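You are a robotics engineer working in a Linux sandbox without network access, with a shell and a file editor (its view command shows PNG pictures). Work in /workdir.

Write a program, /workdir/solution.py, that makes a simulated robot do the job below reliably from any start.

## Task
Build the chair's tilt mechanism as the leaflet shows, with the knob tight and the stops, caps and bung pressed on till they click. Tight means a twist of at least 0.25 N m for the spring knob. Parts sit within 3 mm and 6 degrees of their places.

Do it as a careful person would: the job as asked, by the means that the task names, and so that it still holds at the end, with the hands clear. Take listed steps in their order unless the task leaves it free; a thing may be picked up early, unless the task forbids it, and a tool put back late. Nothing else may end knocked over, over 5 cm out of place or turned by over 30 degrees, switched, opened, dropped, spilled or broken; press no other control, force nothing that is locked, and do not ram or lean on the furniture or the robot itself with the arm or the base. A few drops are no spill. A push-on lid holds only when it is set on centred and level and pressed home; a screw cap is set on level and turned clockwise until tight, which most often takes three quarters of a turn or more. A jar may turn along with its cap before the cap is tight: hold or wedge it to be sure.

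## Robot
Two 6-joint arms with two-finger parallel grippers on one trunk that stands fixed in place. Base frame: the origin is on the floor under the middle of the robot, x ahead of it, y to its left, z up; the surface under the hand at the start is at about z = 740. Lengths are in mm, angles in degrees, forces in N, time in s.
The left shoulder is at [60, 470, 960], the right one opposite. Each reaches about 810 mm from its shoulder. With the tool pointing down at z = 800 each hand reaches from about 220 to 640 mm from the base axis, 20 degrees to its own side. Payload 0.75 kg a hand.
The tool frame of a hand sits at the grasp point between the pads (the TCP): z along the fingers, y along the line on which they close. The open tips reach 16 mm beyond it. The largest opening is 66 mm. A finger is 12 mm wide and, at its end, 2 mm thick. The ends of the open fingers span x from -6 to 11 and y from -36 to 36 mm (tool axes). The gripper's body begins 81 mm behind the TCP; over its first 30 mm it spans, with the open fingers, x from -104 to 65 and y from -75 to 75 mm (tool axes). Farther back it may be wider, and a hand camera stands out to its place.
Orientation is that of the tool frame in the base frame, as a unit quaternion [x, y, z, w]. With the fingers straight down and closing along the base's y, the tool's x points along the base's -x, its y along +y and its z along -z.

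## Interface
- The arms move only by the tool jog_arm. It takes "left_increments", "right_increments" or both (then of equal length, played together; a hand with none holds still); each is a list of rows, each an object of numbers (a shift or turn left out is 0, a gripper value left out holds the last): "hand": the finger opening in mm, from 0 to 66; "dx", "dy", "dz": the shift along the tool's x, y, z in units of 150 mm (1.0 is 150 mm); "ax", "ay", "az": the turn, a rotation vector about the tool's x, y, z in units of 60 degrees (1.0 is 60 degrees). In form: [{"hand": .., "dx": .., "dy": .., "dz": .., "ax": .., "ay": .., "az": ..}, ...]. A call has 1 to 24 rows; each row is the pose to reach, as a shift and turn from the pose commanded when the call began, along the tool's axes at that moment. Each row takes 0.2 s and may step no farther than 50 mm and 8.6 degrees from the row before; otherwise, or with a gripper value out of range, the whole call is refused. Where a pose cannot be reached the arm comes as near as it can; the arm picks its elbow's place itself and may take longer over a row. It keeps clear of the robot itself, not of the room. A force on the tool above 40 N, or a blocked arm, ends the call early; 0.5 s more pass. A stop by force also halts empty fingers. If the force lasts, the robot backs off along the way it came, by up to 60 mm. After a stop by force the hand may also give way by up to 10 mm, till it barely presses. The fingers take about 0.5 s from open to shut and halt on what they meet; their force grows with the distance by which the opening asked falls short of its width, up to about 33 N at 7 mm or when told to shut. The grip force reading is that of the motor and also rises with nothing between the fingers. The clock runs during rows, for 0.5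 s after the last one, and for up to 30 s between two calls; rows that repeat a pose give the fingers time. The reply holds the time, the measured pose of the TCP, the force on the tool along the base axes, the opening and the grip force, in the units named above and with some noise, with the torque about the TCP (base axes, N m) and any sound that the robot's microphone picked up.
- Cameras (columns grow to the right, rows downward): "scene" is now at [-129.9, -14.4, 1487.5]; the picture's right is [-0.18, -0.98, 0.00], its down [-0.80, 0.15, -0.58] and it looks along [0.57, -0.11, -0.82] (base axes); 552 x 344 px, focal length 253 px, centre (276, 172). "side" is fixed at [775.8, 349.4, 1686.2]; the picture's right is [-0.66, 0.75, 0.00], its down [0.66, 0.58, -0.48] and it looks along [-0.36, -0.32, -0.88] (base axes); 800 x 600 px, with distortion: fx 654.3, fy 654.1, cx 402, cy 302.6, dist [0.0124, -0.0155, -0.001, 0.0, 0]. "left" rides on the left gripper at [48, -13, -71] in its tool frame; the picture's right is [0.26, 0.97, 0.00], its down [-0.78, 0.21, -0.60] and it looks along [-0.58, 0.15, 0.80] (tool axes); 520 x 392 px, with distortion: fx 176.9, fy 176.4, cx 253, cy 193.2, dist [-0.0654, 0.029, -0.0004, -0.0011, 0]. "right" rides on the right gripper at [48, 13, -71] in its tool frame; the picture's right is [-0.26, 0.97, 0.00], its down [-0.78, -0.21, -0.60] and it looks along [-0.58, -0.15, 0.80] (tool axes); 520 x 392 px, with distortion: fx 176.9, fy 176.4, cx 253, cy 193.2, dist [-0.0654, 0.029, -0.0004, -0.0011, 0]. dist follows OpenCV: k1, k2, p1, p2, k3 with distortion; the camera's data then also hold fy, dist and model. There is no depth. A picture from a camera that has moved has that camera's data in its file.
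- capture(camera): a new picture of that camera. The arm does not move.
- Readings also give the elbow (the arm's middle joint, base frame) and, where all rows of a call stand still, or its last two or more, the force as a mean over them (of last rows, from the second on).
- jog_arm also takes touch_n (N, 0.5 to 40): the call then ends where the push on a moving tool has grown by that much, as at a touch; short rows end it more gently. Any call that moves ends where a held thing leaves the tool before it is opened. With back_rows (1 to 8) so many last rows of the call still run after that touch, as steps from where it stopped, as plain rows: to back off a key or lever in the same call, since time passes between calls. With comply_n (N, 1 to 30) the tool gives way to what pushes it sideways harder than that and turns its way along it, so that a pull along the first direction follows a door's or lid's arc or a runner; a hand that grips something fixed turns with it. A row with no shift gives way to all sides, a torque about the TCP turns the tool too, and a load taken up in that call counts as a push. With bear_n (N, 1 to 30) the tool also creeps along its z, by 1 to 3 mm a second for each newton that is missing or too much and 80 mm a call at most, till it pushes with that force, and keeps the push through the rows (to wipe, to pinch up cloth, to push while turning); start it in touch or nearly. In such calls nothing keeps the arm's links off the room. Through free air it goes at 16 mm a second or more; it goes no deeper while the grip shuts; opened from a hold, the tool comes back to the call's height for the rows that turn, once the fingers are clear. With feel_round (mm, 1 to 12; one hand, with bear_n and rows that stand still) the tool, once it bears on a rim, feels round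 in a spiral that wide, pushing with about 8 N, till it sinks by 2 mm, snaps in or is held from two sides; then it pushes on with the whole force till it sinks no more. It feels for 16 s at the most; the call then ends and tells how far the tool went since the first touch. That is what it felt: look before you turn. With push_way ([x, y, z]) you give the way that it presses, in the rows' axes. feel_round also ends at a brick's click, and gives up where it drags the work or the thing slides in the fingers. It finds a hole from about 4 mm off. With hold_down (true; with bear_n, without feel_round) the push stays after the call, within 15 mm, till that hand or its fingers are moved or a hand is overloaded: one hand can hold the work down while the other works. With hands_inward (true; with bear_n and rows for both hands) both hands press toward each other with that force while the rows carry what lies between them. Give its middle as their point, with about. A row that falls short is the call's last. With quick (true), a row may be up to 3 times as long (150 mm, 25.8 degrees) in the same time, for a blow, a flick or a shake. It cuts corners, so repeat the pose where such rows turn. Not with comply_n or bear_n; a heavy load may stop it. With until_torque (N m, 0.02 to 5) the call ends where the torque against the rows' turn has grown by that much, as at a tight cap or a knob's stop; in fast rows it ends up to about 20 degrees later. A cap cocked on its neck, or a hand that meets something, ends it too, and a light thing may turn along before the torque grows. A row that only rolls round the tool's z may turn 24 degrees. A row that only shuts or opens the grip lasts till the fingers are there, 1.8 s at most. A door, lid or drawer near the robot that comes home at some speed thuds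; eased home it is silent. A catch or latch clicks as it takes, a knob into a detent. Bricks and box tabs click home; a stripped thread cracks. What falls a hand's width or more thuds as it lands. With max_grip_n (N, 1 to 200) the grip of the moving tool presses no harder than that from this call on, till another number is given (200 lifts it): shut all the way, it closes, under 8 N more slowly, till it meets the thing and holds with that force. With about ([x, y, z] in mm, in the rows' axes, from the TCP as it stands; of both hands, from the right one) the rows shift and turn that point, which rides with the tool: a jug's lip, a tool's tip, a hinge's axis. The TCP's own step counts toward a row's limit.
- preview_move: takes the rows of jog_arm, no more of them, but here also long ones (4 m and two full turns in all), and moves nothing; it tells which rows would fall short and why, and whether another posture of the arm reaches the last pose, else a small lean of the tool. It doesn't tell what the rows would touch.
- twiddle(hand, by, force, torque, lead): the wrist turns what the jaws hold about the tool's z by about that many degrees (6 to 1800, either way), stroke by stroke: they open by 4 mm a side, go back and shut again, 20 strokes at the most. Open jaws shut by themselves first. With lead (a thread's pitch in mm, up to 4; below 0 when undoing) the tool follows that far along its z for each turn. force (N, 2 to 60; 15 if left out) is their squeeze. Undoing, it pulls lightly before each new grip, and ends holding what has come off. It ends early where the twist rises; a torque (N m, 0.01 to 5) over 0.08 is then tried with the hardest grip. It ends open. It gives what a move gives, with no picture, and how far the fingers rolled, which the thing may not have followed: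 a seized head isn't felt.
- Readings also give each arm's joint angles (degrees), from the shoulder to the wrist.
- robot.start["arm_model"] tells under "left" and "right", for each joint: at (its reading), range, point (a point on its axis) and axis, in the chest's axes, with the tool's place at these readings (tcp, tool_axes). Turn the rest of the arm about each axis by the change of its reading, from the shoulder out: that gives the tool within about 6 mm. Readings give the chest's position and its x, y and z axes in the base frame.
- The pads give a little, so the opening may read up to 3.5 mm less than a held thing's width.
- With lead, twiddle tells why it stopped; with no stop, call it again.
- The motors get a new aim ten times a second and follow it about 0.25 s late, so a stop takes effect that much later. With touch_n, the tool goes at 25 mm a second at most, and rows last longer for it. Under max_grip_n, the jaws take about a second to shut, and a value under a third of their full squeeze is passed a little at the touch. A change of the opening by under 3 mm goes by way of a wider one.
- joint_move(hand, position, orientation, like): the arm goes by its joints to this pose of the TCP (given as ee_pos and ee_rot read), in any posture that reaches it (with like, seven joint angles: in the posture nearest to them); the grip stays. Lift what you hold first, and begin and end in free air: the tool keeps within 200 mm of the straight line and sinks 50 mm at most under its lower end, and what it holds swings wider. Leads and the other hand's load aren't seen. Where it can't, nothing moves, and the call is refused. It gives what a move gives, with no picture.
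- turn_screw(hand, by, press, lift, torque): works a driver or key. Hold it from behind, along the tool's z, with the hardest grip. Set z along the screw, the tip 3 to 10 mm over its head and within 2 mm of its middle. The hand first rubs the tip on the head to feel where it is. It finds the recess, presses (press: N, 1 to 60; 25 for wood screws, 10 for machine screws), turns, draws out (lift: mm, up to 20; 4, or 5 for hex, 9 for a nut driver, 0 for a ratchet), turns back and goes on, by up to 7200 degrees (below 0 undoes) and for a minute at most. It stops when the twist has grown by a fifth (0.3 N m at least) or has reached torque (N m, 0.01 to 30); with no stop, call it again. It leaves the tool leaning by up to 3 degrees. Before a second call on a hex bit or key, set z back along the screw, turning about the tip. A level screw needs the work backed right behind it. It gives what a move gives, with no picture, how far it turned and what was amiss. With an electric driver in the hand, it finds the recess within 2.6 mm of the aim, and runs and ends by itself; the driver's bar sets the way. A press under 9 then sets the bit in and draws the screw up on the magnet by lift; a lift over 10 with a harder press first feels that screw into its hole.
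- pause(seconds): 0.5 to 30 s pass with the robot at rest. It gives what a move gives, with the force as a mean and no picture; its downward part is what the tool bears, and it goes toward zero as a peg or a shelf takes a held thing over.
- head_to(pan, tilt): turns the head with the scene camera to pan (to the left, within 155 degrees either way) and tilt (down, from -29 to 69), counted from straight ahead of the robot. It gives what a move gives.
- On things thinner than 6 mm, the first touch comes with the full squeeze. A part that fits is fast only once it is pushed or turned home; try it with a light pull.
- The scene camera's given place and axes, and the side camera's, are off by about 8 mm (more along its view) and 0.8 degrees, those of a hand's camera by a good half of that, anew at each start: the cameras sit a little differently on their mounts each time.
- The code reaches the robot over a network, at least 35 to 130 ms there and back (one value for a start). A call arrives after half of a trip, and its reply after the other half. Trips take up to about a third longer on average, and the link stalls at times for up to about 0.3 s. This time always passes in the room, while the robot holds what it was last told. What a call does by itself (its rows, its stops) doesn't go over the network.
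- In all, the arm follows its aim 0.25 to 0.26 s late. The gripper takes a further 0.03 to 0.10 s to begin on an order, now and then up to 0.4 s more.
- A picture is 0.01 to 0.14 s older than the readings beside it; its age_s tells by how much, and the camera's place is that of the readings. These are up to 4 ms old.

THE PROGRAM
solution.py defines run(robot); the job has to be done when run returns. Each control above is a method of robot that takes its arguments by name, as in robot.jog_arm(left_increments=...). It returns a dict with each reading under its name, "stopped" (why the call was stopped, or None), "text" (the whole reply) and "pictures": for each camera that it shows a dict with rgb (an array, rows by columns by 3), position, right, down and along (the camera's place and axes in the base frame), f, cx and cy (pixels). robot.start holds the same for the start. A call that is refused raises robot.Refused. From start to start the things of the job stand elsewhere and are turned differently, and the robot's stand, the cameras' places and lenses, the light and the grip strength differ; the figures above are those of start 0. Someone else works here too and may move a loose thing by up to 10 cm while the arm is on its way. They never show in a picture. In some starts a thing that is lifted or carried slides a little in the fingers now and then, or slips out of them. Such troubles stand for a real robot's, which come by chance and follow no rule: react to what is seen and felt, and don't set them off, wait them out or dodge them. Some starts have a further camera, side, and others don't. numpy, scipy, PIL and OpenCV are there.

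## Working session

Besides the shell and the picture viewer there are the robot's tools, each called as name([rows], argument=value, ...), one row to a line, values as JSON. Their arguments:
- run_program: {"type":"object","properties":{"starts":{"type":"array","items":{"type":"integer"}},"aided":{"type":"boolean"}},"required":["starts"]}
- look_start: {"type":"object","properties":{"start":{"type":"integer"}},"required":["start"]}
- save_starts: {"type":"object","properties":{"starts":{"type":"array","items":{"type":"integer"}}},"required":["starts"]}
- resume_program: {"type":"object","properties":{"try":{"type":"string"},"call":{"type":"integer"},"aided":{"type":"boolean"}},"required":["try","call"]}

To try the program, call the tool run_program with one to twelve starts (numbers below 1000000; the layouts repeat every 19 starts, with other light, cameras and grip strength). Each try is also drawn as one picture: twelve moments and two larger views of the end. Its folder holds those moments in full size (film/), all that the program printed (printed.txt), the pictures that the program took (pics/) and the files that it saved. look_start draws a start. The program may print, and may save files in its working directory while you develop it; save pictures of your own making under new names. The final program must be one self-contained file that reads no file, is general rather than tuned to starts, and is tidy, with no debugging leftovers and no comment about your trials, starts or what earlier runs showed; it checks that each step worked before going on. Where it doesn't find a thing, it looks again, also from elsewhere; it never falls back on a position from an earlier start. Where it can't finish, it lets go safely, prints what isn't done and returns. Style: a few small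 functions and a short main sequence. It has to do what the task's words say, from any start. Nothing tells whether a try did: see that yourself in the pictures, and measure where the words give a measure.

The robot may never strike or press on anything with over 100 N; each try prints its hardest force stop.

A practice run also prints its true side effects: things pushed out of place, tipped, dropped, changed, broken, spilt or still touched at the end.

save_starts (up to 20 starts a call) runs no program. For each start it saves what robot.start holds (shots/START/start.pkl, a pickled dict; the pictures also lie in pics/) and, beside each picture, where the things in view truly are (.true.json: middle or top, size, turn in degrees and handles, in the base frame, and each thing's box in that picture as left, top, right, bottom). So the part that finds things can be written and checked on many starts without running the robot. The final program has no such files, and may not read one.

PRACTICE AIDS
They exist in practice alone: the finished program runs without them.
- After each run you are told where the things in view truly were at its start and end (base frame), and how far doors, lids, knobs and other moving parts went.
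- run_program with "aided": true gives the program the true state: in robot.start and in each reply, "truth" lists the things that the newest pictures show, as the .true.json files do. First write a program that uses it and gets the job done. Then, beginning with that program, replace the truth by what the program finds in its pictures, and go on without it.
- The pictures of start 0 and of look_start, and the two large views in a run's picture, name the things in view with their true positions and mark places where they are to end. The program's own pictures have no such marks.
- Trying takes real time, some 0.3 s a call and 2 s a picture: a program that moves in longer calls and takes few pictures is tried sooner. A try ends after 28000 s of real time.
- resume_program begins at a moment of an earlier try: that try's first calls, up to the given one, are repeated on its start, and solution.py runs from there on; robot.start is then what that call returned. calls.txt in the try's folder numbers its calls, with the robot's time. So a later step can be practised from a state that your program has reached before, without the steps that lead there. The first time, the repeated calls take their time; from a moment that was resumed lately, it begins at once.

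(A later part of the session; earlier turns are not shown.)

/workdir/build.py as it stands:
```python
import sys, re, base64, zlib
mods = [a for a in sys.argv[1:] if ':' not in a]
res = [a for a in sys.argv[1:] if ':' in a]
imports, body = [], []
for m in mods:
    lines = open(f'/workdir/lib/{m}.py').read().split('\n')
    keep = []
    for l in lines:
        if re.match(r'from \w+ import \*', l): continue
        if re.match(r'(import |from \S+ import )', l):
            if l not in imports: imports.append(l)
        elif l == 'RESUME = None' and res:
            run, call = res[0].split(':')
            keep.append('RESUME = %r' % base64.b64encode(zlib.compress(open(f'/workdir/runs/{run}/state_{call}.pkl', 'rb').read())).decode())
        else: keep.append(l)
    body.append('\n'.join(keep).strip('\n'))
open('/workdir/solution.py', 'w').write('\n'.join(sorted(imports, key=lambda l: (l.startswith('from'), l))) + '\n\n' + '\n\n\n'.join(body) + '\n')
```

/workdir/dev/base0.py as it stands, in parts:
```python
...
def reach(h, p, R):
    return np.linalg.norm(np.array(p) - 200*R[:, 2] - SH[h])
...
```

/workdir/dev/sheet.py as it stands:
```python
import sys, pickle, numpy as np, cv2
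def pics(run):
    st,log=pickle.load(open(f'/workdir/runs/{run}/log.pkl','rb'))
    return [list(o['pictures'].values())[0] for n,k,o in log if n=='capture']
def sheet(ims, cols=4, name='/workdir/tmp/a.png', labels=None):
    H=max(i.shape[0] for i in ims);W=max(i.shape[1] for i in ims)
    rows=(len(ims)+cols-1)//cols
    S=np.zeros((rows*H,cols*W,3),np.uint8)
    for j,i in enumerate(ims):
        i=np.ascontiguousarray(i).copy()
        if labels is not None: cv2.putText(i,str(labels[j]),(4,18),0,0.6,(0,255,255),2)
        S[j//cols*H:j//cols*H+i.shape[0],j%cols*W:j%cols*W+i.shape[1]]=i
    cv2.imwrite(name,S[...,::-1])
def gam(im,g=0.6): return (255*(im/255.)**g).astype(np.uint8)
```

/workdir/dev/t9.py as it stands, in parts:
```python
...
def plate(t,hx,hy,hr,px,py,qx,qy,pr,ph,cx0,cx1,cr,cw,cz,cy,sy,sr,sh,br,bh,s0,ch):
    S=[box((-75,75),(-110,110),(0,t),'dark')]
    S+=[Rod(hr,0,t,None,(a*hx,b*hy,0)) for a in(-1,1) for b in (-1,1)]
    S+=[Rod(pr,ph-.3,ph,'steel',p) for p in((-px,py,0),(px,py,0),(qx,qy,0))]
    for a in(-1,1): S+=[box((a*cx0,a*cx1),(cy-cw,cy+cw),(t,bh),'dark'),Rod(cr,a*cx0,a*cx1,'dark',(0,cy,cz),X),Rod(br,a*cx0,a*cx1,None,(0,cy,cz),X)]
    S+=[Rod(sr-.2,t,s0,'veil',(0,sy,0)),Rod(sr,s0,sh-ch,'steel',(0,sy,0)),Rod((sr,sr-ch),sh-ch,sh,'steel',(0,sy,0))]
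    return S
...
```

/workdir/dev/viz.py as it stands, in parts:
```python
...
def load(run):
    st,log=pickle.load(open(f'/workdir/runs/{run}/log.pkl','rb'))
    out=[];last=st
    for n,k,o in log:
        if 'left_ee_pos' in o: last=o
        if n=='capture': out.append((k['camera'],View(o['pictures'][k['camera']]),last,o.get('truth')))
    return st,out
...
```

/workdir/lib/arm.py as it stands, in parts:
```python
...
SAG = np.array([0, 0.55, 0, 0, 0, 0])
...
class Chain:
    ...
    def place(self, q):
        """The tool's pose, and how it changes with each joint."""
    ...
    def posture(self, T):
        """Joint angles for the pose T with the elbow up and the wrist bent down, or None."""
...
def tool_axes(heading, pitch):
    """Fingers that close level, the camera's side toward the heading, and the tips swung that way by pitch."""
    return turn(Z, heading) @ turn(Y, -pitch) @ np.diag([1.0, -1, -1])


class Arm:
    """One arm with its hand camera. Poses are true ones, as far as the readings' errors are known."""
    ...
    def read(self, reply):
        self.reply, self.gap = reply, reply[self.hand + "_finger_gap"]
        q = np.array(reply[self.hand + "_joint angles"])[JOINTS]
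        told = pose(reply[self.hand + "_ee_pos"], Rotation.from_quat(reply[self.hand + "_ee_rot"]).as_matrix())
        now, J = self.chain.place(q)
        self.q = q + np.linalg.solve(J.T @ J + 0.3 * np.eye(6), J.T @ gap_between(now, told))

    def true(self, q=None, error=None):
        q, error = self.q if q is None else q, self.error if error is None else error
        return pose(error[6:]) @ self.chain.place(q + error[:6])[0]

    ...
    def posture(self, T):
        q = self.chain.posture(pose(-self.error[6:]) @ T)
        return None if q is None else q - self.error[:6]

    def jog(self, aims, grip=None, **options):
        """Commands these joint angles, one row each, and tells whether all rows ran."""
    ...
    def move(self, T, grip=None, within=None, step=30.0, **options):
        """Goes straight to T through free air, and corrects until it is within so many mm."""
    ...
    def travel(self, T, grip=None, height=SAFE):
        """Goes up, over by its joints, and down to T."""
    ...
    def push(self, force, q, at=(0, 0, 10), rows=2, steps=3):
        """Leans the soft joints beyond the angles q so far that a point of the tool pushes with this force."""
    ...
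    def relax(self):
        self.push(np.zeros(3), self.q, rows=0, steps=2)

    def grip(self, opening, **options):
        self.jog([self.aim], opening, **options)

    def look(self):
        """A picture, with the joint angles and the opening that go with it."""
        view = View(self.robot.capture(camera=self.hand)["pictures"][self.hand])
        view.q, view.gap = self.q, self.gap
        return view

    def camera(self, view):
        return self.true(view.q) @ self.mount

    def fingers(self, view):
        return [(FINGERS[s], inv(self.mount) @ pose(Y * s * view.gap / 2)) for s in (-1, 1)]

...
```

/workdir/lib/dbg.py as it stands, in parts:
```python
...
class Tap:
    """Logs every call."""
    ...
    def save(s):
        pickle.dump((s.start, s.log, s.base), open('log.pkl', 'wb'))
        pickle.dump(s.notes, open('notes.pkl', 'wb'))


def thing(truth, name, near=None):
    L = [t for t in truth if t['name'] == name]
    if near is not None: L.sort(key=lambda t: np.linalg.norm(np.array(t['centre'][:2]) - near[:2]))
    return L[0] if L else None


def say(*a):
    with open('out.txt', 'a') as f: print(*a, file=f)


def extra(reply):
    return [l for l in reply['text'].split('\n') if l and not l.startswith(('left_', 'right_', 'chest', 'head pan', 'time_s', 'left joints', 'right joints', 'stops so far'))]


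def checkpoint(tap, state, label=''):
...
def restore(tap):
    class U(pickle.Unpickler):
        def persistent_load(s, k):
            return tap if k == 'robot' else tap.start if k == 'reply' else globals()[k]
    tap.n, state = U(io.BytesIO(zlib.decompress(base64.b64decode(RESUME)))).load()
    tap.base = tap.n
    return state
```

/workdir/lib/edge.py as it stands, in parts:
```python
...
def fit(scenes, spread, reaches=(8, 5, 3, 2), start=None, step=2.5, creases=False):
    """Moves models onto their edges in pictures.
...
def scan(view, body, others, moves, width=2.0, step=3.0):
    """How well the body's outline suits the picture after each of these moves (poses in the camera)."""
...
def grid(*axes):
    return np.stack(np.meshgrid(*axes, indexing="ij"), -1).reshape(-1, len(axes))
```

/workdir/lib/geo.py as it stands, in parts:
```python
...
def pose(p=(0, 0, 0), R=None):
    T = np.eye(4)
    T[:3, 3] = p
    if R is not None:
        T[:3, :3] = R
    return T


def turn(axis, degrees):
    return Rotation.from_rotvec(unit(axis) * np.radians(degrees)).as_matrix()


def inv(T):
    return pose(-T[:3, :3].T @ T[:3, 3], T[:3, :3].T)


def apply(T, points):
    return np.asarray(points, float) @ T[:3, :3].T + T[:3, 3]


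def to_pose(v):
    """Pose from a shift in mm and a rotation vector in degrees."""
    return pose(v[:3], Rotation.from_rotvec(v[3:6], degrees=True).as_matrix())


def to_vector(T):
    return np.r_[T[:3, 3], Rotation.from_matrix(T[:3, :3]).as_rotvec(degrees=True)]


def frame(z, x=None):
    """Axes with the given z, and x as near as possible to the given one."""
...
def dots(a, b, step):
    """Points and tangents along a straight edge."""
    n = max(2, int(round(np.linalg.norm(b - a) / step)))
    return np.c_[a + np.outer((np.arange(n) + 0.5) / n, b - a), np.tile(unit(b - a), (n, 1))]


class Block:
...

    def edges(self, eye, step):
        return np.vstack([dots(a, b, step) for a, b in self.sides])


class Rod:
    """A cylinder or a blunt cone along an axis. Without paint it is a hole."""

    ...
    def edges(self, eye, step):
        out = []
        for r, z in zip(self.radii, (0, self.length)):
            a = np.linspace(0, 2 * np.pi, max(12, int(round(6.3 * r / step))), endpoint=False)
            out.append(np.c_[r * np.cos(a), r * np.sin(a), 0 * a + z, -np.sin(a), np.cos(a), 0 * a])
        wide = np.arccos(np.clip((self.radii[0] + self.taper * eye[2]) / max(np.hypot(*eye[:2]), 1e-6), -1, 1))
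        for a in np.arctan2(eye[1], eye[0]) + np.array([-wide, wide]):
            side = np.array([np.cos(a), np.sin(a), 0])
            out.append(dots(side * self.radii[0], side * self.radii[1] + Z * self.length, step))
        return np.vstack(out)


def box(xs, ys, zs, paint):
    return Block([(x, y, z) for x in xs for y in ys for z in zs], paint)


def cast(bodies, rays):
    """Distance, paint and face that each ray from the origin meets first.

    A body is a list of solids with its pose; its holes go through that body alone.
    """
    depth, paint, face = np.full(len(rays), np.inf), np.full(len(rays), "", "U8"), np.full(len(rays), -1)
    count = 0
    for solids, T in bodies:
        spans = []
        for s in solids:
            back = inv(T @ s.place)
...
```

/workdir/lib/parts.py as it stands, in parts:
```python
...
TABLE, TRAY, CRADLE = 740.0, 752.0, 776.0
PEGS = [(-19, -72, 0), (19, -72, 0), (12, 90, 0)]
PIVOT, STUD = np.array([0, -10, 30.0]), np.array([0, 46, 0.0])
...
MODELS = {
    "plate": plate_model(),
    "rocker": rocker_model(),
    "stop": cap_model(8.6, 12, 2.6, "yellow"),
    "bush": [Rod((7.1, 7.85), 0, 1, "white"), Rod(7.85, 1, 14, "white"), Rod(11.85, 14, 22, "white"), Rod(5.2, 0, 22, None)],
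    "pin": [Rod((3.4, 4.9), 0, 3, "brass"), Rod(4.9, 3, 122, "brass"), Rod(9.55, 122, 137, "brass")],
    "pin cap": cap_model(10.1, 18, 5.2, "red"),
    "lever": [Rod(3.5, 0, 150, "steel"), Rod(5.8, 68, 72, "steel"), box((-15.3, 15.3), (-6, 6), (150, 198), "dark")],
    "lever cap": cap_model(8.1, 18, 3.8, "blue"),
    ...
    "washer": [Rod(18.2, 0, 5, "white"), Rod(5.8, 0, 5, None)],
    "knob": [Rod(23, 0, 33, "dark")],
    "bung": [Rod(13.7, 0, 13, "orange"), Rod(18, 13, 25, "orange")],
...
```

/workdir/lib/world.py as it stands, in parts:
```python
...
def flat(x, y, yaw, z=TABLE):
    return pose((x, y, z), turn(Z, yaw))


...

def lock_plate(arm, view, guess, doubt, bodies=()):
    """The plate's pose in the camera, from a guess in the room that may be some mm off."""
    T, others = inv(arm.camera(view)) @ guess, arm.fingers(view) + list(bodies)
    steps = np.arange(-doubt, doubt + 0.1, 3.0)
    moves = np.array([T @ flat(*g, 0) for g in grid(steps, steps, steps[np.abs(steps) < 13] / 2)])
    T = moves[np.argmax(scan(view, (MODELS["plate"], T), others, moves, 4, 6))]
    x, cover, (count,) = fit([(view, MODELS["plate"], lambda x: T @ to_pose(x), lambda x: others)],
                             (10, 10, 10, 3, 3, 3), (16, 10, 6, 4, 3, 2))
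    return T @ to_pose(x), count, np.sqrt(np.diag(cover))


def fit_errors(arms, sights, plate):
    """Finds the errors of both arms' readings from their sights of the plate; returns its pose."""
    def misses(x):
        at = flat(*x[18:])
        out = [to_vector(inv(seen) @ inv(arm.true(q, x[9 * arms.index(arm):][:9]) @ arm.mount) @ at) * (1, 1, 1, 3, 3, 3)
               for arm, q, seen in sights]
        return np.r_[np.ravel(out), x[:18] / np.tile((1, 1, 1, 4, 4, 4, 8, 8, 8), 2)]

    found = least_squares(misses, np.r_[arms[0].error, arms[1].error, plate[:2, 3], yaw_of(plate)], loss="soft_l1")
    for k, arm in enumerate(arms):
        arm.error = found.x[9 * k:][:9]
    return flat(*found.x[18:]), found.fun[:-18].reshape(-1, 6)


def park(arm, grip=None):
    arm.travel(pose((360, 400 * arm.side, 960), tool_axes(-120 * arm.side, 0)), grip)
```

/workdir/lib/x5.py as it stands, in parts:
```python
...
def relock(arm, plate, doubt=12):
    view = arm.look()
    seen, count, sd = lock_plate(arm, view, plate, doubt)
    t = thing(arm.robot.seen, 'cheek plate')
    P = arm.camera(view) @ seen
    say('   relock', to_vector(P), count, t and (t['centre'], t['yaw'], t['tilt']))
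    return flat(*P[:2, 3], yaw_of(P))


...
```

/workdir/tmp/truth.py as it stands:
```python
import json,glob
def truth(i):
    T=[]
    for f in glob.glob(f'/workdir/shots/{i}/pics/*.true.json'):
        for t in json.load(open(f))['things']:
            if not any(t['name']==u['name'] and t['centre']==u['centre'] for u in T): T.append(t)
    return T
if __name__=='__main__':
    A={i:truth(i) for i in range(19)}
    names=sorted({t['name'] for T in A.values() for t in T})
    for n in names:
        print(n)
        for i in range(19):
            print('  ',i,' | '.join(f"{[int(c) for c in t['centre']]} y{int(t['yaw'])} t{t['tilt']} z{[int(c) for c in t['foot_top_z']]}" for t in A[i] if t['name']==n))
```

View /workdir/tmp/a.png

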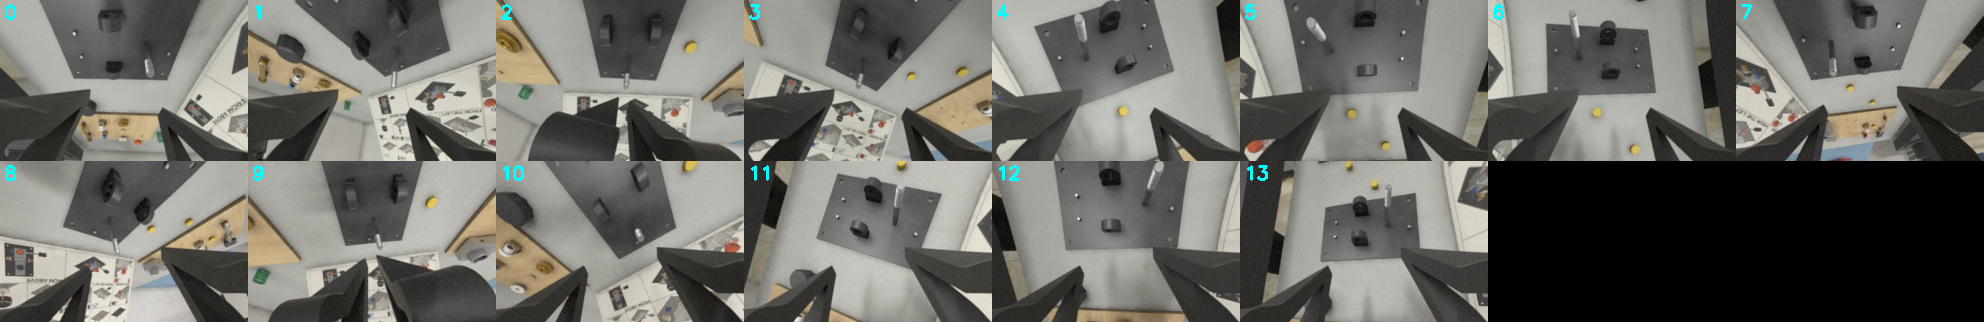

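```bash
cd /workdir; python - <<'E'
import sys; sys.path.append('dev')
from sheet import *
P=pics('003_start15')
sheet([cv2.resize(gam(p['rgb'][:240,80:440],0.75),None,fx=.62,fy=.62,interpolation=cv2.INTER_AREA) for p in P[26:]],8,labels=range(26,len(P)))
E
```

```text
(no output)
```

View /workdir/tmp/a.png

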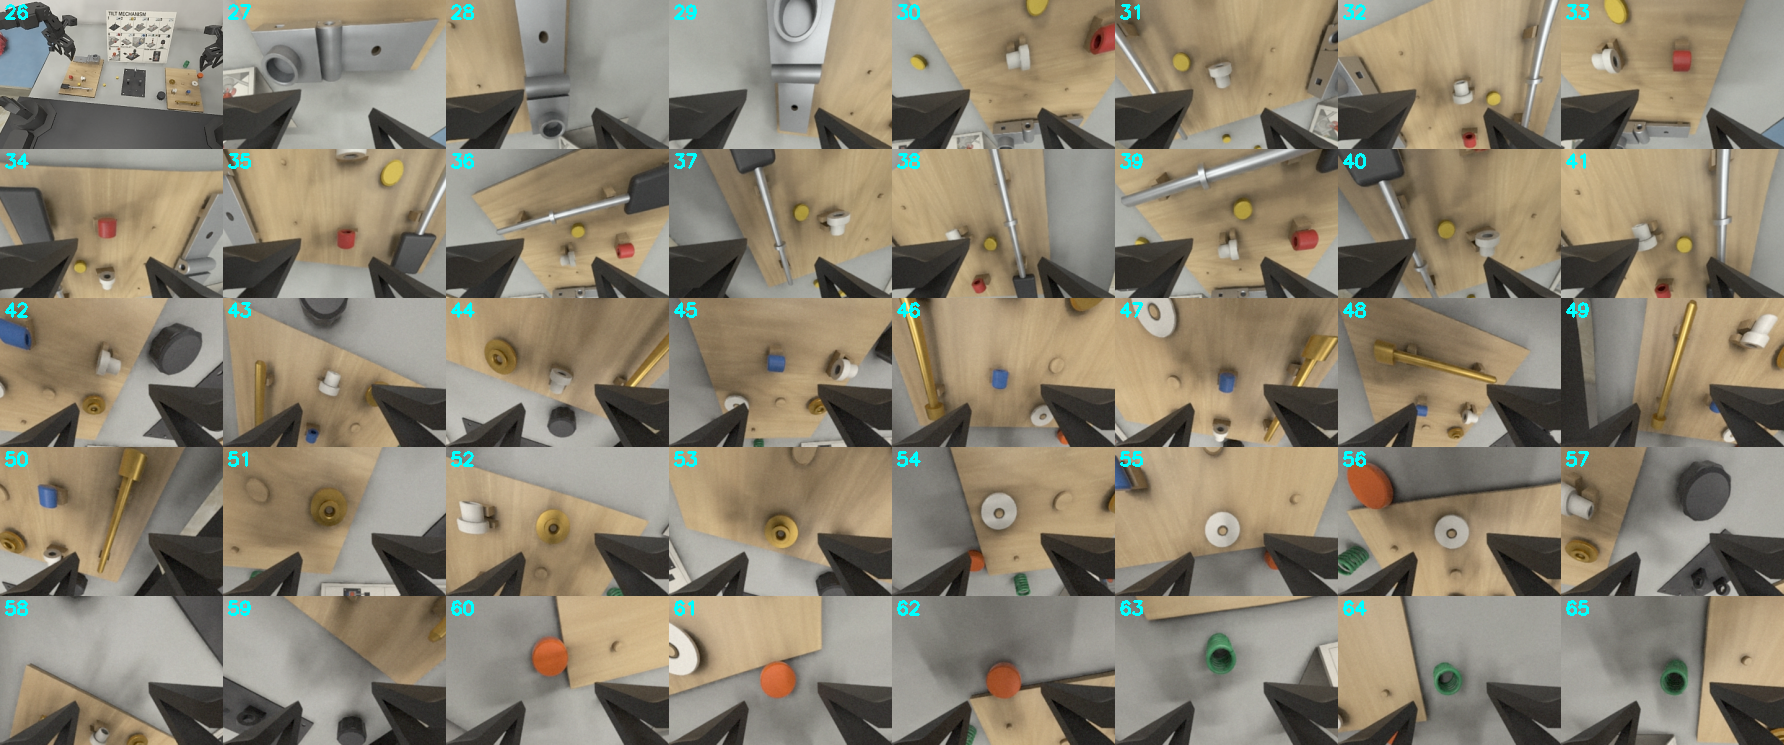

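```bash
cd /workdir; python - <<'E'
import sys; sys.path.append('dev')
from sheet import *
P=pics('003_start15')
def crop(i,cx,cy,r=45): 
    im=P[i]['rgb']; cx=int(np.clip(cx,r,520-r));cy=int(np.clip(cy,r,392-r))
    return cv2.resize(gam(im[cy-r:cy+r,cx-r:cx+r],0.6),(340,340),interpolation=cv2.INTER_CUBIC)
def th(i,x,y): return crop(i,80+(x-223*((i-26)%8))/.62,(y-149*((i-26)//8))/.62)
L=[th(30,1018,57),th(31,1220,73),th(33,1682,58),th(34,107,228),th(45,840,368),th(47,1227,380),th(50,48,497),th(52,475,517),th(57,1703,490),th(42,175,348),crop(17,112,105),crop(22,85,130),th(36,522,217),th(62,1003,680),th(47,1310,350)]
sheet(L,5)
E
```

```text
(no output)
```

View /workdir/tmp/a.png

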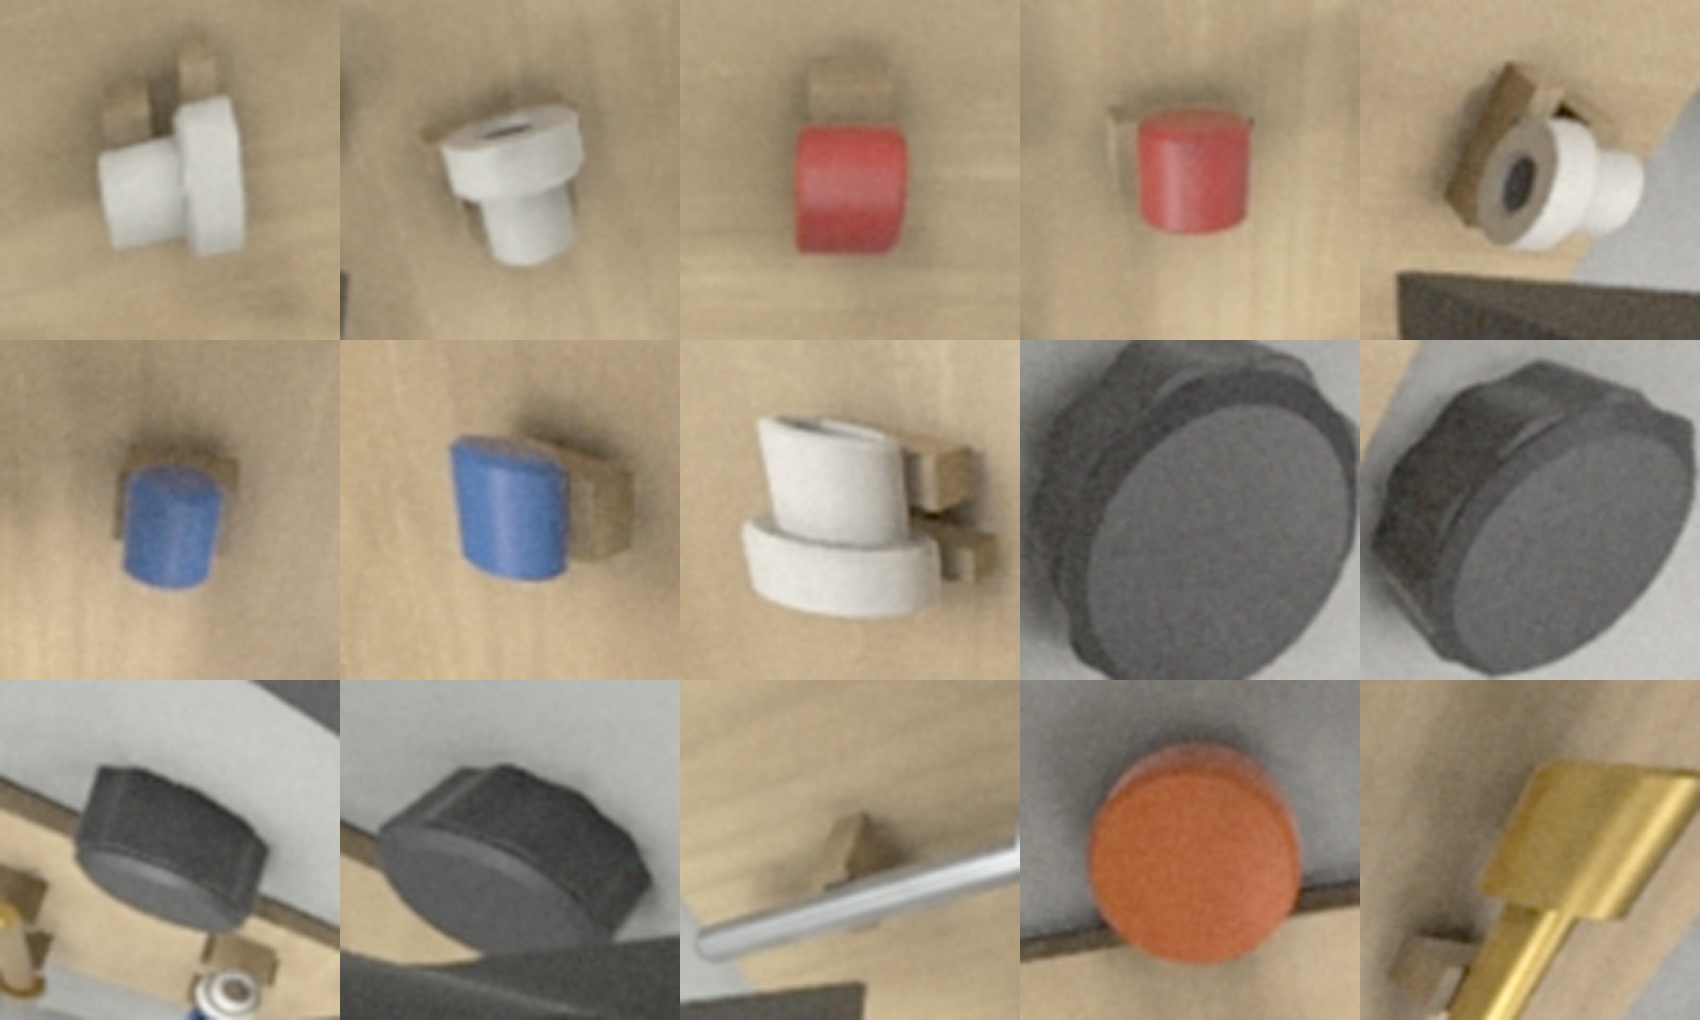

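```bash
cd /workdir; python - <<'E'
s=open('lib/geo.py').read()
s=s.replace('''    def edges(self, eye, step):
        return np.vstack([dots(a, b, step) for a, b in self.sides])
''','''    def edges(self, eye, step):
        return np.vstack([dots(a, b, step) for a, b in self.sides])

    def distance(self, points):
        return (points @ self.planes[:, :3].T + self.planes[:, 3]).max(1)
''')
s=s.replace('''        return np.vstack(out)


def box(''','''        return np.vstack(out)

    def distance(self, points):
        z = points[:, 2]
        return np.maximum(np.hypot(points[:, 0], points[:, 1]) - self.radii.max(), np.maximum(-z, z - self.length))


def clearance(points, body):
    """The least distance of the points from a body, which is a list of solids with its pose."""
    solids, T = body
    points = apply(inv(T), points)
    size = np.vstack([apply(s.place, s.corners) for s in solids])
    points = points[np.all((points > size.min(0) - 25) & (points < size.max(0) + 25), axis=1)]
    return min(s.distance(apply(inv(s.place), points)).min(initial=25) for s in solids if s.paint is not None)


def box(''')
open('lib/geo.py','w').write(s)
s=open('lib/parts.py').read()
s=s.replace('''"knob": [Rod(23, 0, 33, "dark")],''','''"knob": [Rod(22.5, 0, 30, "dark"), Rod((22.5, 19.5), 30, 33, "dark")],''')
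s+='''

def shell(low, high, step):
    """Points on the walls between two level rectangles, each given as (x from, x to, y from, y to, z)."""
    points = []
    for x0, x1, y0, y1, z in np.linspace(low, high, int(abs(high[4] - low[4]) / step) + 2):
        xs, ys = (np.linspace(a, b, int(abs(b - a) / step) + 2) for a, b in ((x0, x1), (y0, y1)))
        points += [grid(xs, (y0, y1), (z,)), grid((x0, x1), ys, (z,))]
    return np.unique(np.vstack(points), axis=0)


FINGER_SHELL = np.vstack([shell((-1.6, 8.5, 0, 2, 16), (-17.4, 20, 3.9, 21.4, -36), 4),
                          shell((-22, 28, 4, 24.5, -42), (-22, 28, 4, 24.5, -80), 7)])
BODY_SHELL = np.vstack([shell((-35, 35, -75, 75, -81), (-35, 35, -75, 75, -150), 14),
                        shell((-104, -35, -25, 25, -103), (-104, -35, -25, 25, -150), 14),
                        shell((30, 66, -35, 35, -66), (30, 66, -35, 35, -110), 12)])


def hand_shell(opening):
    finger = FINGER_SHELL + Y * opening / 2
    return np.vstack([finger, finger * (1, -1, 1), BODY_SHELL])


class Kind:
    """How a part is handled. It goes in along its -z, with the end at its origin first.

    spot: where the pads take it; width: its width there; beyond: how far the tips pass that spot;
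    entry: how far from its place it first meets the work; lean: the best angle between tool and part;
    spins: the turns about its z that leave it the same, if it is not round.
    """

    def __init__(self, spot, width, beyond, entry, lean, spins=None):
        self.spot, self.width, self.beyond, self.entry = np.array(spot, float), width, beyond, entry
        self.lean, self.spins = lean, spins


KINDS = {
    "stop": Kind((0, 0, 8), 17, 4.5, 8, 15),
    "rocker": Kind((0, -51, 27), 36, 9, 76, 15, (0,)),
    "bush": Kind((0, 0, 21), 23.7, 4, 14, -55),
    "pin": Kind((0, 0, 80), 10, 5, 122, -50),
    "pin cap": Kind((0, 0, 13), 20, 4, 16, -55),
    "lever": Kind((0, 0, 86), 7, 5, 68, -50, (0, 180)),
    "lever cap": Kind((0, 0, 13), 16, 4, 8, -55),
    "seat": Kind((0, 0, 4.5), 37, 3, 69, 15),
    "spring": Kind((0, 0, 30), 31, 10, 62.5, 15),
    "washer": Kind((0, 0, 3), 36.4, 3.5, 18.5, 15),
    "knob": Kind((0, 0, 24), 46, 12, 14, 0),
    "bung": Kind((0, 0, 20), 36, 4.5, 13, 15),
}


def sideways(x, y, side):
    return pose((x, y, PIVOT[2]), frame(side * X, Y))


STEPS = [("stop", pose(np.add(peg, 4 * Z))) for peg in PEGS] + [
    ("rocker", pose(PIVOT)),
    ("bush", sideways(-31.1, PIVOT[1], -1)),
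    ("bush", sideways(31.1, PIVOT[1], 1)),
    ("pin", sideways(-69, PIVOT[1], 1)),
    ("pin cap", sideways(-53.1, PIVOT[1], -1)),
    ("lever", sideways(38, -62, -1)),
    ("lever cap", sideways(30, -62, 1)),
    ("seat", pose(STUD + 23 * Z)),
    ("spring", pose(STUD + 29.5 * Z)),
    ("washer", pose(STUD + 73.5 * Z)),
    ("knob", pose(STUD + 78.5 * Z)),
    ("bung", pose(PIVOT + (0, -51, 23))),
]
'''
open('lib/parts.py','w').write(s)
E
cat > lib/plan.py <<'E'
from world import *

GROUND = ([box((0, 1200), (-900, 900), (TABLE - 30, TABLE), "")], np.eye(4))


class Part:
    def __init__(self, name, place):
        self.name, self.place = name, place


def grasp(name, spin, lean):
    """The tool's pose in the part's frame."""
    kind = KINDS[name]
    return pose(kind.spot, tool_axes(spin, lean)) @ pose((-3.3, 0, kind.beyond - 16))


def strain(arm, T):
    """How awkward a pose is for the arm; infinite if it is out of reach."""
    q = arm.posture(T)
    if q is None:
        return np.inf
    return np.sum(np.maximum((30 - q[4], abs(q[3]) - 70, abs(q[5]) - 150, 35 - q[2]), 0) / (12, 30, 12, 10))


def crowding(T, opening, bodies):
    """How near the hand comes to the bodies; infinite if it meets one."""
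    points = apply(T, hand_shell(opening))
    points = points[points[:, 2] < TABLE + 135]
    gaps = np.array([clearance(points, body) for body in bodies])
    return np.inf if gaps.min() < -0.5 else np.sum(6 * np.exp(-gaps / 3.5))


def ways_to_hold(arm, name, place, opening, bodies, clear_of, leans):
    """The cost of each (spin, lean) with which the arm can hold the part there and also at the clear place."""
    first = 0 if KINDS[name].spins or abs(place[2, 2]) > 0.995 else np.degrees(np.arctan2(place[2, 1], place[2, 0]))
    spins = (0, 180) if KINDS[name].spins else first + np.arange(0, 360, 15)
    ways = {}
    for spin in spins:
        for lean in leans:
            G = grasp(name, spin, lean)
            T = place @ G
            if T[2, 2] < -0.45 and abs(T[2, 1]) < 0.55:
                cost = 8 * abs(T[2, 1]) + strain(arm, T)
                if cost < np.inf:
                    cost += strain(arm, clear_of(T)) + crowding(T, opening, bodies)
                if cost < np.inf:
                    ways[spin, lean] = cost
    return ways


def plan_move(arm, part, goal, rise, here, there, leans=None):
    """The cheapest way to take the part and bring it to the goal: cost, grasp, goal; or None."""
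    kind = KINDS[part.name]
    leans = range(-180, 180, 5) if leans is None else leans
    picks = ways_to_hold(arm, part.name, part.place, kind.width + 12, here, lambda T: T @ pose(-45 * Z), leans)
    puts = ways_to_hold(arm, part.name, goal, kind.width + 8, there, lambda T: pose(rise * goal[:3, 2]) @ T,
                        {lean for _, lean in picks})
    plans = [(a + b + abs(lean - kind.lean) / 12, spin, lean, other - spin)
             for (spin, lean), a in picks.items() for (other, same), b in puts.items()
             if same == lean and (not kind.spins or (other - spin) % 360 in kind.spins)]
    if not plans:
        return None
    cost, spin, lean, twist = min(plans)
    return cost, grasp(part.name, spin, lean), goal @ pose(R=turn(Z, twist))
E
cat > lib/t_plan.py <<'E'
from plan import *
from dbg import *
import time
sys=__import__('sys'); sys.path.append('/workdir/tmp')
from truth import truth
exec(open('/workdir/lib/aid.py').read().split('\n',2)[2])
for i in map(int,sys.argv[1:]):
    st=pickle.load(open(f'/workdir/shots/{i}/start.pkl','rb'))
    class R: start=st
    arms=[Arm(R,h) for h in('left','right')]
    loose=from_truth(truth(i)); plate=flat(385,-40,-90); done=[]
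    for name,seat in STEPS:
        t=time.time()
        goal=plate@seat
        c=[p for p in loose if p.name==name and (name!='bush' or p.place[1,3]*goal[1,2]>0)][0]; loose.remove(c)
        arm=arms[int(c.place[1,3]<-60)]
        B=[GROUND,(MODELS['plate'],plate)]+[(MODELS[p.name],p.place) for p in loose+done]
        if name=='pin': goal=goal@pose(54*Z)
        r=plan_move(arm,c,goal,KINDS[name].entry+12-54*(name=='pin'),B,B)
        def hp(T): return np.array([np.degrees(np.arctan2(-T[0,1],T[1,1])),np.degrees(np.arctan2(T[2,0],-T[2,2]))]).round()
        print(i,name,arm.hand,c.place[:3,3].round(),r and (round(r[0],1),hp(c.place@r[1]),hp(r[2]@r[1]),arm.posture(r[2]@r[1]).round()),'%.1fs'%(time.time()-t))
        done.append(Part(name,plate@seat))
E
cat > lib/aid.py <<'E'
from plan import *

NAMES = {'socket rocker': 'rocker', 'pivot bush': 'bush', 'pivot pin': 'pin', 'paddle lever': 'lever', 'spring seat': 'seat', 'tension spring': 'spring',
         'thrust washer': 'washer', 'tilt stop': 'stop', 'pin cap': 'pin cap', 'lever cap': 'lever cap', 'spring knob': 'knob', 'socket bung': 'bung'}


def from_truth(truth):
    out, yaws = [], {1: 0, -1: 0}
    for t in truth:
        if t['name'] == 'socket rocker' and t['centre'][1] > 150: yaws[1] = t['yaw']
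        if t['name'] == 'spring seat' and t['centre'][1] < -150: yaws[-1] = t['yaw'] + 90
    for t in truth:
        n, c = NAMES.get(t['name']), np.array(t['centre'], float)
        if n is None: continue
        side = 1 if c[1] > 0 else -1
        if n == 'rocker': T = flat(*c[:2], t['yaw'], 774) @ pose(-17 * Y)
        elif t['tilt'] > 60:
            axis = turn(Z, yaws[side]) @ Y * side
            T = pose(c - axis * t['size'][2] / 2, frame(axis, np.cross(Z, axis)))
        else: T = pose((*c[:2], t['foot_top_z'][0]))
        out.append(Part(n, T))
    return out
E
cd lib; python t_plan.py 15
```

```text
15 stop left [341. 334. 752.] (np.float64(4.4), array([-15.,   5.]), array([150.,   5.]), array([  64.,   51.,   68.,   -3.,   58., -144.])) 3.3s
15 stop left [429.  98. 740.] (np.float64(6.5), array([-180.,    0.]), array([-90.,   0.]), array([ 65.,  65.,  38.,  -0.,  77., -25.])) 2.5s
15 stop left [361. 174. 740.] (np.float64(10.1), array([-165.,   30.]), array([90., 30.]), array([ 45.,  67.,  40.,  26.,  54., 123.])) 2.2s
15 rocker left [549. 312. 774.] (np.float64(0.2), array([179.,  15.]), array([90., 15.]), array([ 60.,  45.,  71.,  10.,  51., 144.])) 0.2s
15 bush left [379. 300. 776.] (np.float64(5.5), array([89., 35.]), array([90., 35.]), array([47., 41., 93., 52., 30., 94.])) 1.5s
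15 bush right [ 345. -252.  776.] (np.float64(5.5), array([-90.,  35.]), array([-90.,  35.]), array([ 39.,  34., 107.,  63.,  30.,  75.])) 1.5s
15 pin right [ 270. -264.  776.] (np.float64(2.3), array([-90.,  35.]), array([-90.,  35.]), array([ 37.,  33., 109.,  64.,  30.,  73.])) 1.5s
15 pin cap left [381. 385. 776.] (np.float64(1.7), array([89., 35.]), array([90., 35.]), array([45., 39., 96., 54., 30., 91.])) 1.5s
15 lever left [302. 235. 776.] None 0.0s
15 lever cap right [ 345. -340.  776.] (np.float64(2.9), array([-90.,  35.]), array([-90.,  35.]), array([ 45.,  30., 115.,  73.,  25.,  70.])) 1.6s
15 seat right [ 420. -260.  760.] (np.float64(5.3), array([-180.,    0.]), array([165.,   0.]), array([  50.,   56.,   53.,   -0.,   71., -116.])) 3.3s
15 spring right [ 585. -368.  740.] (np.float64(0.4), array([-135.,   15.]), array([-165.,   15.]), array([  53.,   45.,   72.,  -12.,   52., -136.])) 2.9s
15 washer right [ 420. -402.  762.] (np.float64(1.1), array([-105.,   15.]), array([165.,  15.]), array([  55.,   48.,   61.,  -15.,   66., -105.])) 3.2s
15 knob right [ 312. -188.  740.] (np.float64(0.6), array([-180.,    0.]), array([45.,  0.]), array([49., 53., 46.,  0., 81.,  4.])) 3.1s
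15 bung right [ 497. -452.  740.] (np.float64(2.2), array([-135.,   15.]), array([135.,  15.]), array([ 65.,  43.,  71., -15.,  71., -65.])) 3.5s
```

```bash
cd /workdir; python - <<'E'
s=open('lib/parts.py').read()
s=s.replace('box((-15.3, 15.3), (-6, 6), (150, 198), "dark")','box((-6, 6), (-15.3, 15.3), (150, 198), "dark")').replace("frame(side * X, Y))","frame(side * X, Z))")
open('lib/parts.py','w').write(s)
s=open('lib/aid.py').read()
s=s.replace("frame(axis, np.cross(Z, axis))","frame(axis, Z)")
open('lib/aid.py','w').write(s)
s=open('lib/world.py').read()
a=s.index("def lock_plate");b=s.index("def fit_errors")
s=s[:a]+'''def lock_plate(arm, view, guess, doubt, bodies=()):
    """The plate's pose in the camera, from a guess in the room that may be some mm off."""
    T, others = inv(arm.camera(view)) @ guess, arm.fingers(view) + list(bodies)
    if doubt > 3:
        steps = np.arange(-doubt, doubt + 0.1, 3.0)
        moves = np.array([T @ flat(*g, 0) for g in grid(steps, steps, steps[np.abs(steps) < 13] / 2)])
        T = moves[np.argmax(scan(view, (MODELS["plate"], T), others, moves, 4, 6))]
    spread, reaches = ((10, 10, 10, 3, 3, 3), (16, 10, 6, 4, 3, 2)) if doubt > 3 else ((2, 2, 2, 0.7, 0.7, 0.7), (8, 5, 3, 2))
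    x, cover, (count,) = fit([(view, MODELS["plate"], lambda x: T @ to_pose(x), lambda x: others)], spread, reaches)
    return T @ to_pose(x), count, np.sqrt(np.diag(cover))


'''+s[b:]
open('lib/world.py','w').write(s)
E
cat > lib/hands.py <<'E'
from plan import *
from dbg import *


class Bench:
    """What is known of the things on the table. Fitted parts have their places in the plate's frame."""

    def __init__(self, arms, plate):
        self.arms, self.plate, self.loose, self.fitted, self.trays = arms, plate, [], [], []

    def work(self):
        return [(MODELS["plate"], self.plate)] + [(MODELS[p.name], self.plate @ p.place) for p in self.fitted]

    def bodies(self, but=None):
        return self.work() + [(MODELS[p.name], p.place) for p in self.loose if p is not but]


def in_camera(arm, view, bodies):
    back = inv(arm.camera(view))
    return [(solids, back @ T) for solids, T in bodies]


def refine(arm, view, name, guess, about, spread, bodies, tries=None):
    """A part's pose from a guess whose spread is given along the axes of the pose 'about'."""
    C, others = inv(arm.camera(view)), arm.fingers(view) + in_camera(arm, view, bodies)

    def where(x):
        return C @ about @ to_pose(x) @ inv(about) @ guess

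    first = np.zeros(6)
    if tries is not None:
        first = tries[np.argmax(scan(view, (MODELS[name], where(first)), others, np.array([where(x) for x in tries])))]
    x, cover, (count,) = fit([(view, MODELS[name], where, lambda x: others)], spread, (6, 4, 3, 2), first, 1.5, name == "rocker")
    say('   refine', name, x, count, np.sqrt(np.diag(cover)))
    return inv(C) @ where(x), count


def noted(arm, view, items):
    C = inv(arm.camera(view))
    arm.robot.notes.append((arm.robot.n - 1, arm.hand, arm.mount, view.gap, [(n, C @ T) for n, T in items]))


class Hold:
    """A part in a hand."""

    def __init__(self, bench, arm, name, place):
        self.bench, self.arm, self.name, self.kind = bench, arm, name, KINDS[name]
        held = inv(arm.true()) @ place
        spot = apply(held, self.kind.spot) * (1, 0, 1)
        self.held = pose(spot, frame(held[:3, 2] * (1, 0, 1), held[:3, 0])) @ pose(-self.kind.spot)

    def place(self):
        return self.arm.true() @ self.held

    def offset(self, seat):
        """Where the part is in the frame of its seat on the plate."""
        return to_vector(inv(self.bench.plate @ seat) @ self.place())

    def tool(self, seat, out, aside=(0, 0)):
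        """The tool pose that has the part so far out of its seat."""
        return self.bench.plate @ seat @ pose((*aside, out)) @ inv(self.held)

    def sight(self, doubt):
        """Looks again at the part in the fingers and at the plate."""
        arm, bench = self.arm, self.bench
        view = arm.look()
        tool = arm.true(view.q)
        about = pose(apply(tool @ self.held, self.kind.spot), tool[:3, :3])
        part, count = refine(arm, view, self.name, tool @ self.held, about, (1.5, 0.6, 1.5, 0.7, 1.5, 0.7), bench.work())
        self.held = inv(tool) @ part
        seen, count, sd = lock_plate(arm, view, bench.plate, doubt, in_camera(arm, view, bench.work()[1:] + [(MODELS[self.name], part)]))
        say('   plate', to_vector(inv(bench.plate) @ arm.camera(view) @ seen), count, sd)
        bench.plate = arm.camera(view) @ seen
        noted(arm, view, [(self.name, part), ('plate', bench.plate)] + [(p.name, bench.plate @ p.place) for p in bench.fitted])

    def note(self, label, seat):
        say('    ', label, self.offset(seat), self.arm.reply[self.arm.hand + '_ft_force'], extra(self.arm.reply), '#%d' % self.arm.robot.n)

    def advance(self, seat, outs):
        for out in outs:
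            self.arm.move(self.tool(seat, out), trust=0, step=5)
            self.note(out, seat)
            if self.offset(seat)[2] > out + 3.5 or 'snap' in self.arm.reply['text']:
                return False
        return True

    def feel(self, seat, force=8, wide=4):
        arm, way = self.arm, -(self.bench.plate @ seat)[:3, 2]
        arm.jog([arm.aim] * 2, bear_n=force, feel_round=wide, push_way=[float(v) for v in arm.true()[:3, :3].T @ way])
        arm.aim = arm.q + SAG
        self.note('felt', seat)

    def press(self, seat, forces):
        arm, way = self.arm, -(self.bench.plate @ seat)[:3, 2]
        q, out = arm.q, self.offset(seat)[2]
        for force in forces:
            arm.push(way * force, q, apply(self.held, self.kind.spot))
            self.note('press %d' % force, seat)
            if 'snap' in arm.reply['text'] or self.offset(seat)[2] < out - 5:
                break
        arm.relax()

    def let_go(self, back=45):
        self.arm.relax()
        self.arm.grip(self.kind.width + 10)
        self.arm.move(self.arm.true() @ pose(-back * Z), step=10)


def take(bench, arm, part, G):
    kind = KINDS[part.name]
    arm.travel(part.place @ G @ pose(-45 * Z), 66)
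    view = arm.look()
    steps, lying = np.arange(-9, 9.1, 1.5), abs(part.place[2, 2]) < 0.9 or kind.spins
    tries = grid(steps, steps, [0], [0], [0], np.arange(-2, 3) * 2.0 if lying else [0])
    part.place, count = refine(arm, view, part.name, part.place, pose(apply(part.place, kind.spot)), (8, 8, 0.6, 0.3, 0.3, 4 if lying else 0.01), bench.bodies(part), tries)
    noted(arm, view, [(part.name, part.place)])
    T = part.place @ G
    arm.move(T @ pose(-25 * Z), min(kind.width + 12, 66), 1.5)
    arm.move(T @ pose(-10 * Z), within=1.5)
    arm.move(T, within=1.2, step=5)
    say('grasp', part.name, 'off', to_vector(inv(T) @ arm.true()))
    hold = Hold(bench, arm, part.name, part.place)
    arm.grip(0)
    arm.jog([arm.aim] * 2)
    gap = arm.gap
    arm.move(pose(35 * Z) @ arm.true(), step=10)
    say('   gap', gap, arm.gap, extra(arm.reply))
    bench.loose.remove(part)
    return hold


def offer(hold, seat):
    entry = hold.kind.entry
    hold.arm.travel(hold.tool(seat, entry + 12))
    hold.sight(6)
    hold.arm.move(hold.tool(seat, entry + 5), within=1.5)
    hold.sight(2)
    hold.arm.move(hold.tool(seat, entry + 3), within=0.8)
    hold.note('offered', seat)
E
cat > lib/x7.py <<'E'
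from aid import *
from hands import *


def fresh(bench):
    robot = bench.arms[0].robot
    robot.capture(camera='side')
    return robot.seen


def report(bench, name):
    truth = bench.arms[0].robot.seen
    p = thing(truth, 'cheek plate')
    P = flat(*p['centre'][:2], p['yaw'])
    for t in truth:
        if NAMES.get(t['name']) == name:
            say('TRUE', name, apply(inv(P), t['centre']), t['yaw'] - p['yaw'], t['tilt'], t['foot_top_z'], 'plate', p['centre'], p['yaw'])


def step(bench, name, seat):
    kind, goal = KINDS[name], bench.plate @ seat
    side = np.sign(goal[1, 2])
    part = min([p for p in bench.loose if p.name == name and (name != 'bush' or p.place[1, 3] * side > 0)], key=lambda p: abs(p.place[1, 3]))
    arm = bench.arms[int(part.place[1, 3] < -60)]
    other = bench.arms[1 - bench.arms.index(arm)]
    if abs(other.true()[1, 3]) < 300: park(other)
    stage = 54 if name == 'pin' else 0
    B = [GROUND] + bench.bodies(part)
    cost, G, goal = plan_move(arm, part, goal @ pose(stage * Z), kind.entry + 12 - stage, B, B, [0] if name == 'knob' else None)
    seat = inv(bench.plate) @ goal @ pose(-stage * Z)
    say('=====', name, arm.hand, cost, to_vector(G))
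    hold = take(bench, arm, part, G)
    offer(hold, seat)
    e = kind.entry
    if name == 'knob':
        hold.advance(seat, [e, e - 2.5, e - 5])
        checkpoint(arm.robot, dict(bench=bench, hold=hold, seat=seat), 'knob on')
        for _ in range(3):
            arm.read(arm.robot.twiddle(hand=arm.hand, by=1080, force=15, torque=0.4, lead=1.5))
            hold.note('twiddle', seat)
            if arm.reply['stopped']: break
        arm.aim = arm.q + SAG
    else:
        if not hold.advance(seat, [e, e - 2.5, e - 5]):
            if 'snap' not in arm.reply['text']: hold.feel(seat)
        now = hold.offset(seat)[2]
        if 'snap' not in arm.reply['text'] and now < e - 3:
            outs = list(np.linspace(now, stage, int(abs(now - stage) / 9) + 2)[1:])
            if not hold.advance(seat, outs) and 'snap' not in arm.reply['text'] and hold.offset(seat)[2] > stage + 5:
                hold.press(seat, (4, 8))
                if hold.offset(seat)[2] > stage + 5: hold.advance(seat, [o for o in outs if o < hold.offset(seat)[2]])
        if name == 'pin':
            hold.sight(2)
            arm.relax()
            arm.grip(34)
            place = hold.place()
            arm.move(pose(place[:3, 2] * 52) @ arm.true(), within=1.2, step=10)
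            hold.held = inv(arm.true()) @ place
            hold.kind = Kind((0, 0, 132), 19, 5, 0, 0)
            arm.grip(0)
            say('regrip', arm.gap)
            hold.sight(2)
            if not hold.advance(seat, [50, 44, 38, 34, 28, 20, 12, 6, 0]) and hold.offset(seat)[2] > 5: hold.feel(seat)
        if 'snap' not in arm.reply['text'] and name not in ('rocker', 'seat', 'spring', 'washer'):
            hold.press(seat, (4, 7, 10, 13) if abs(goal[2, 2]) < 0.5 else (5, 10, 15, 20, 25))
    hold.sight(2)
    hold.note('seen', seat)
    hold.let_go()
    bench.fitted.append(Part(name, seat))
    view = arm.look()
    noted(arm, view, [(name, bench.plate @ seat), ('plate', bench.plate)] + [(p.name, bench.plate @ p.place) for p in bench.fitted[:-1]])
    report(bench, name)


def run(robot):
    robot = Tap(robot)
    try:
        S = restore(robot)
        if 'bench' not in S:
            S = dict(bench=Bench(S['arms'], S['plate']))
            S['bench'].loose = from_truth(fresh(S['bench']))
            say([p.name for p in S['bench'].loose])
        bench = S['bench']
        for name, seat in STEPS[len(bench.fitted):UPTO]:
            step(bench, name, seat)
            checkpoint(robot, dict(bench=bench), name)
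    finally:
        robot.save()

UPTO = 7
E
python build.py geo edge parts arm world plan dbg aid hands x7 015_start15:87
```

```text
(no output)
```

resume_program(try="015_start15", call=87, aided=true)

```text
start 15: the program ran to its end; ended at 482 s after 266 calls; force stops 0; side effects: none; picture: runs/016_start15/film.png
truly, at the start (base frame, mm): cheek plate middle [410.0, -15.0, 786.0], turned -90.0 degrees; socket rocker middle [549.0, 329.0, 785.0], turned -1.0 degrees; pivot bush middle [379.0, 311.0, 776.0], turned 89.0 degrees; pivot bush middle [345.0, -263.0, 776.0], turned 90.0 degrees; pivot pin middle [270.0, -333.0, 776.0], turned -25.0 degrees; paddle lever middle [304.0, 334.0, 776.0], turned -53.0 degrees; spring seat middle [420.0, -260.0, 766.0], turned -90.0 degrees; tension spring middle [585.0, -368.0, 762.0], turned 125.0 degrees; thrust washer middle [420.0, -402.0, 764.0], turned -90.0 degrees; tilt stop middle [341.0, 334.0, 758.0], turned -4.0 degrees; tilt stop middle [429.0, 98.0, 746.0], turned 40.0 degrees; tilt stop middle [361.0, 174.0, 746.0], turned -120.0 degrees; pin cap middle [381.0, 394.0, 776.0], turned 7.0 degrees; lever cap middle [345.0, -349.0, 776.0], turned 63.0 degrees; spring knob middle [312.0, -188.0, 756.0], turned -89.0 degrees; socket bung middle [497.0, -452.0, 752.0], turned 45.0 degrees
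truly, at the end (base frame, mm): cheek plate middle [381.0, -32.0, 786.0], turned -86.0 degrees; socket rocker middle [388.0, -31.0, 781.0], turned -86.0 degrees; pivot bush middle [369.0, 39.0, 756.0], turned 94.0 degrees; pivot bush middle [322.0, -94.0, 755.0], turned 114.0 degrees; pivot pin middle [370.0, -26.0, 769.0], turned -52.0 degrees; paddle lever middle [304.0, 335.0, 776.0], turned -42.0 degrees; spring seat middle [416.0, -254.0, 768.0], turned -95.0 degrees; tension spring middle [585.0, -368.0, 762.0], turned 125.0 degrees; thrust washer middle [420.0, -402.0, 764.0], turned -90.0 degrees; tilt stop middle [472.0, -37.0, 750.0], turned 123.0 degrees; tilt stop middle [308.0, -18.0, 750.0], turned 19.0 degrees; tilt stop middle [311.0, -56.0, 750.0], turned 139.0 degrees; pin cap middle [381.0, 393.0, 776.0], turned -91.0 degrees; lever cap middle [345.0, -349.0, 776.0], turned 63.0 degrees; spring knob middle [312.0, -188.0, 756.0], turned -89.0 degrees; socket bung middle [497.0, -452.0, 752.0], turned 45.0 degrees
```

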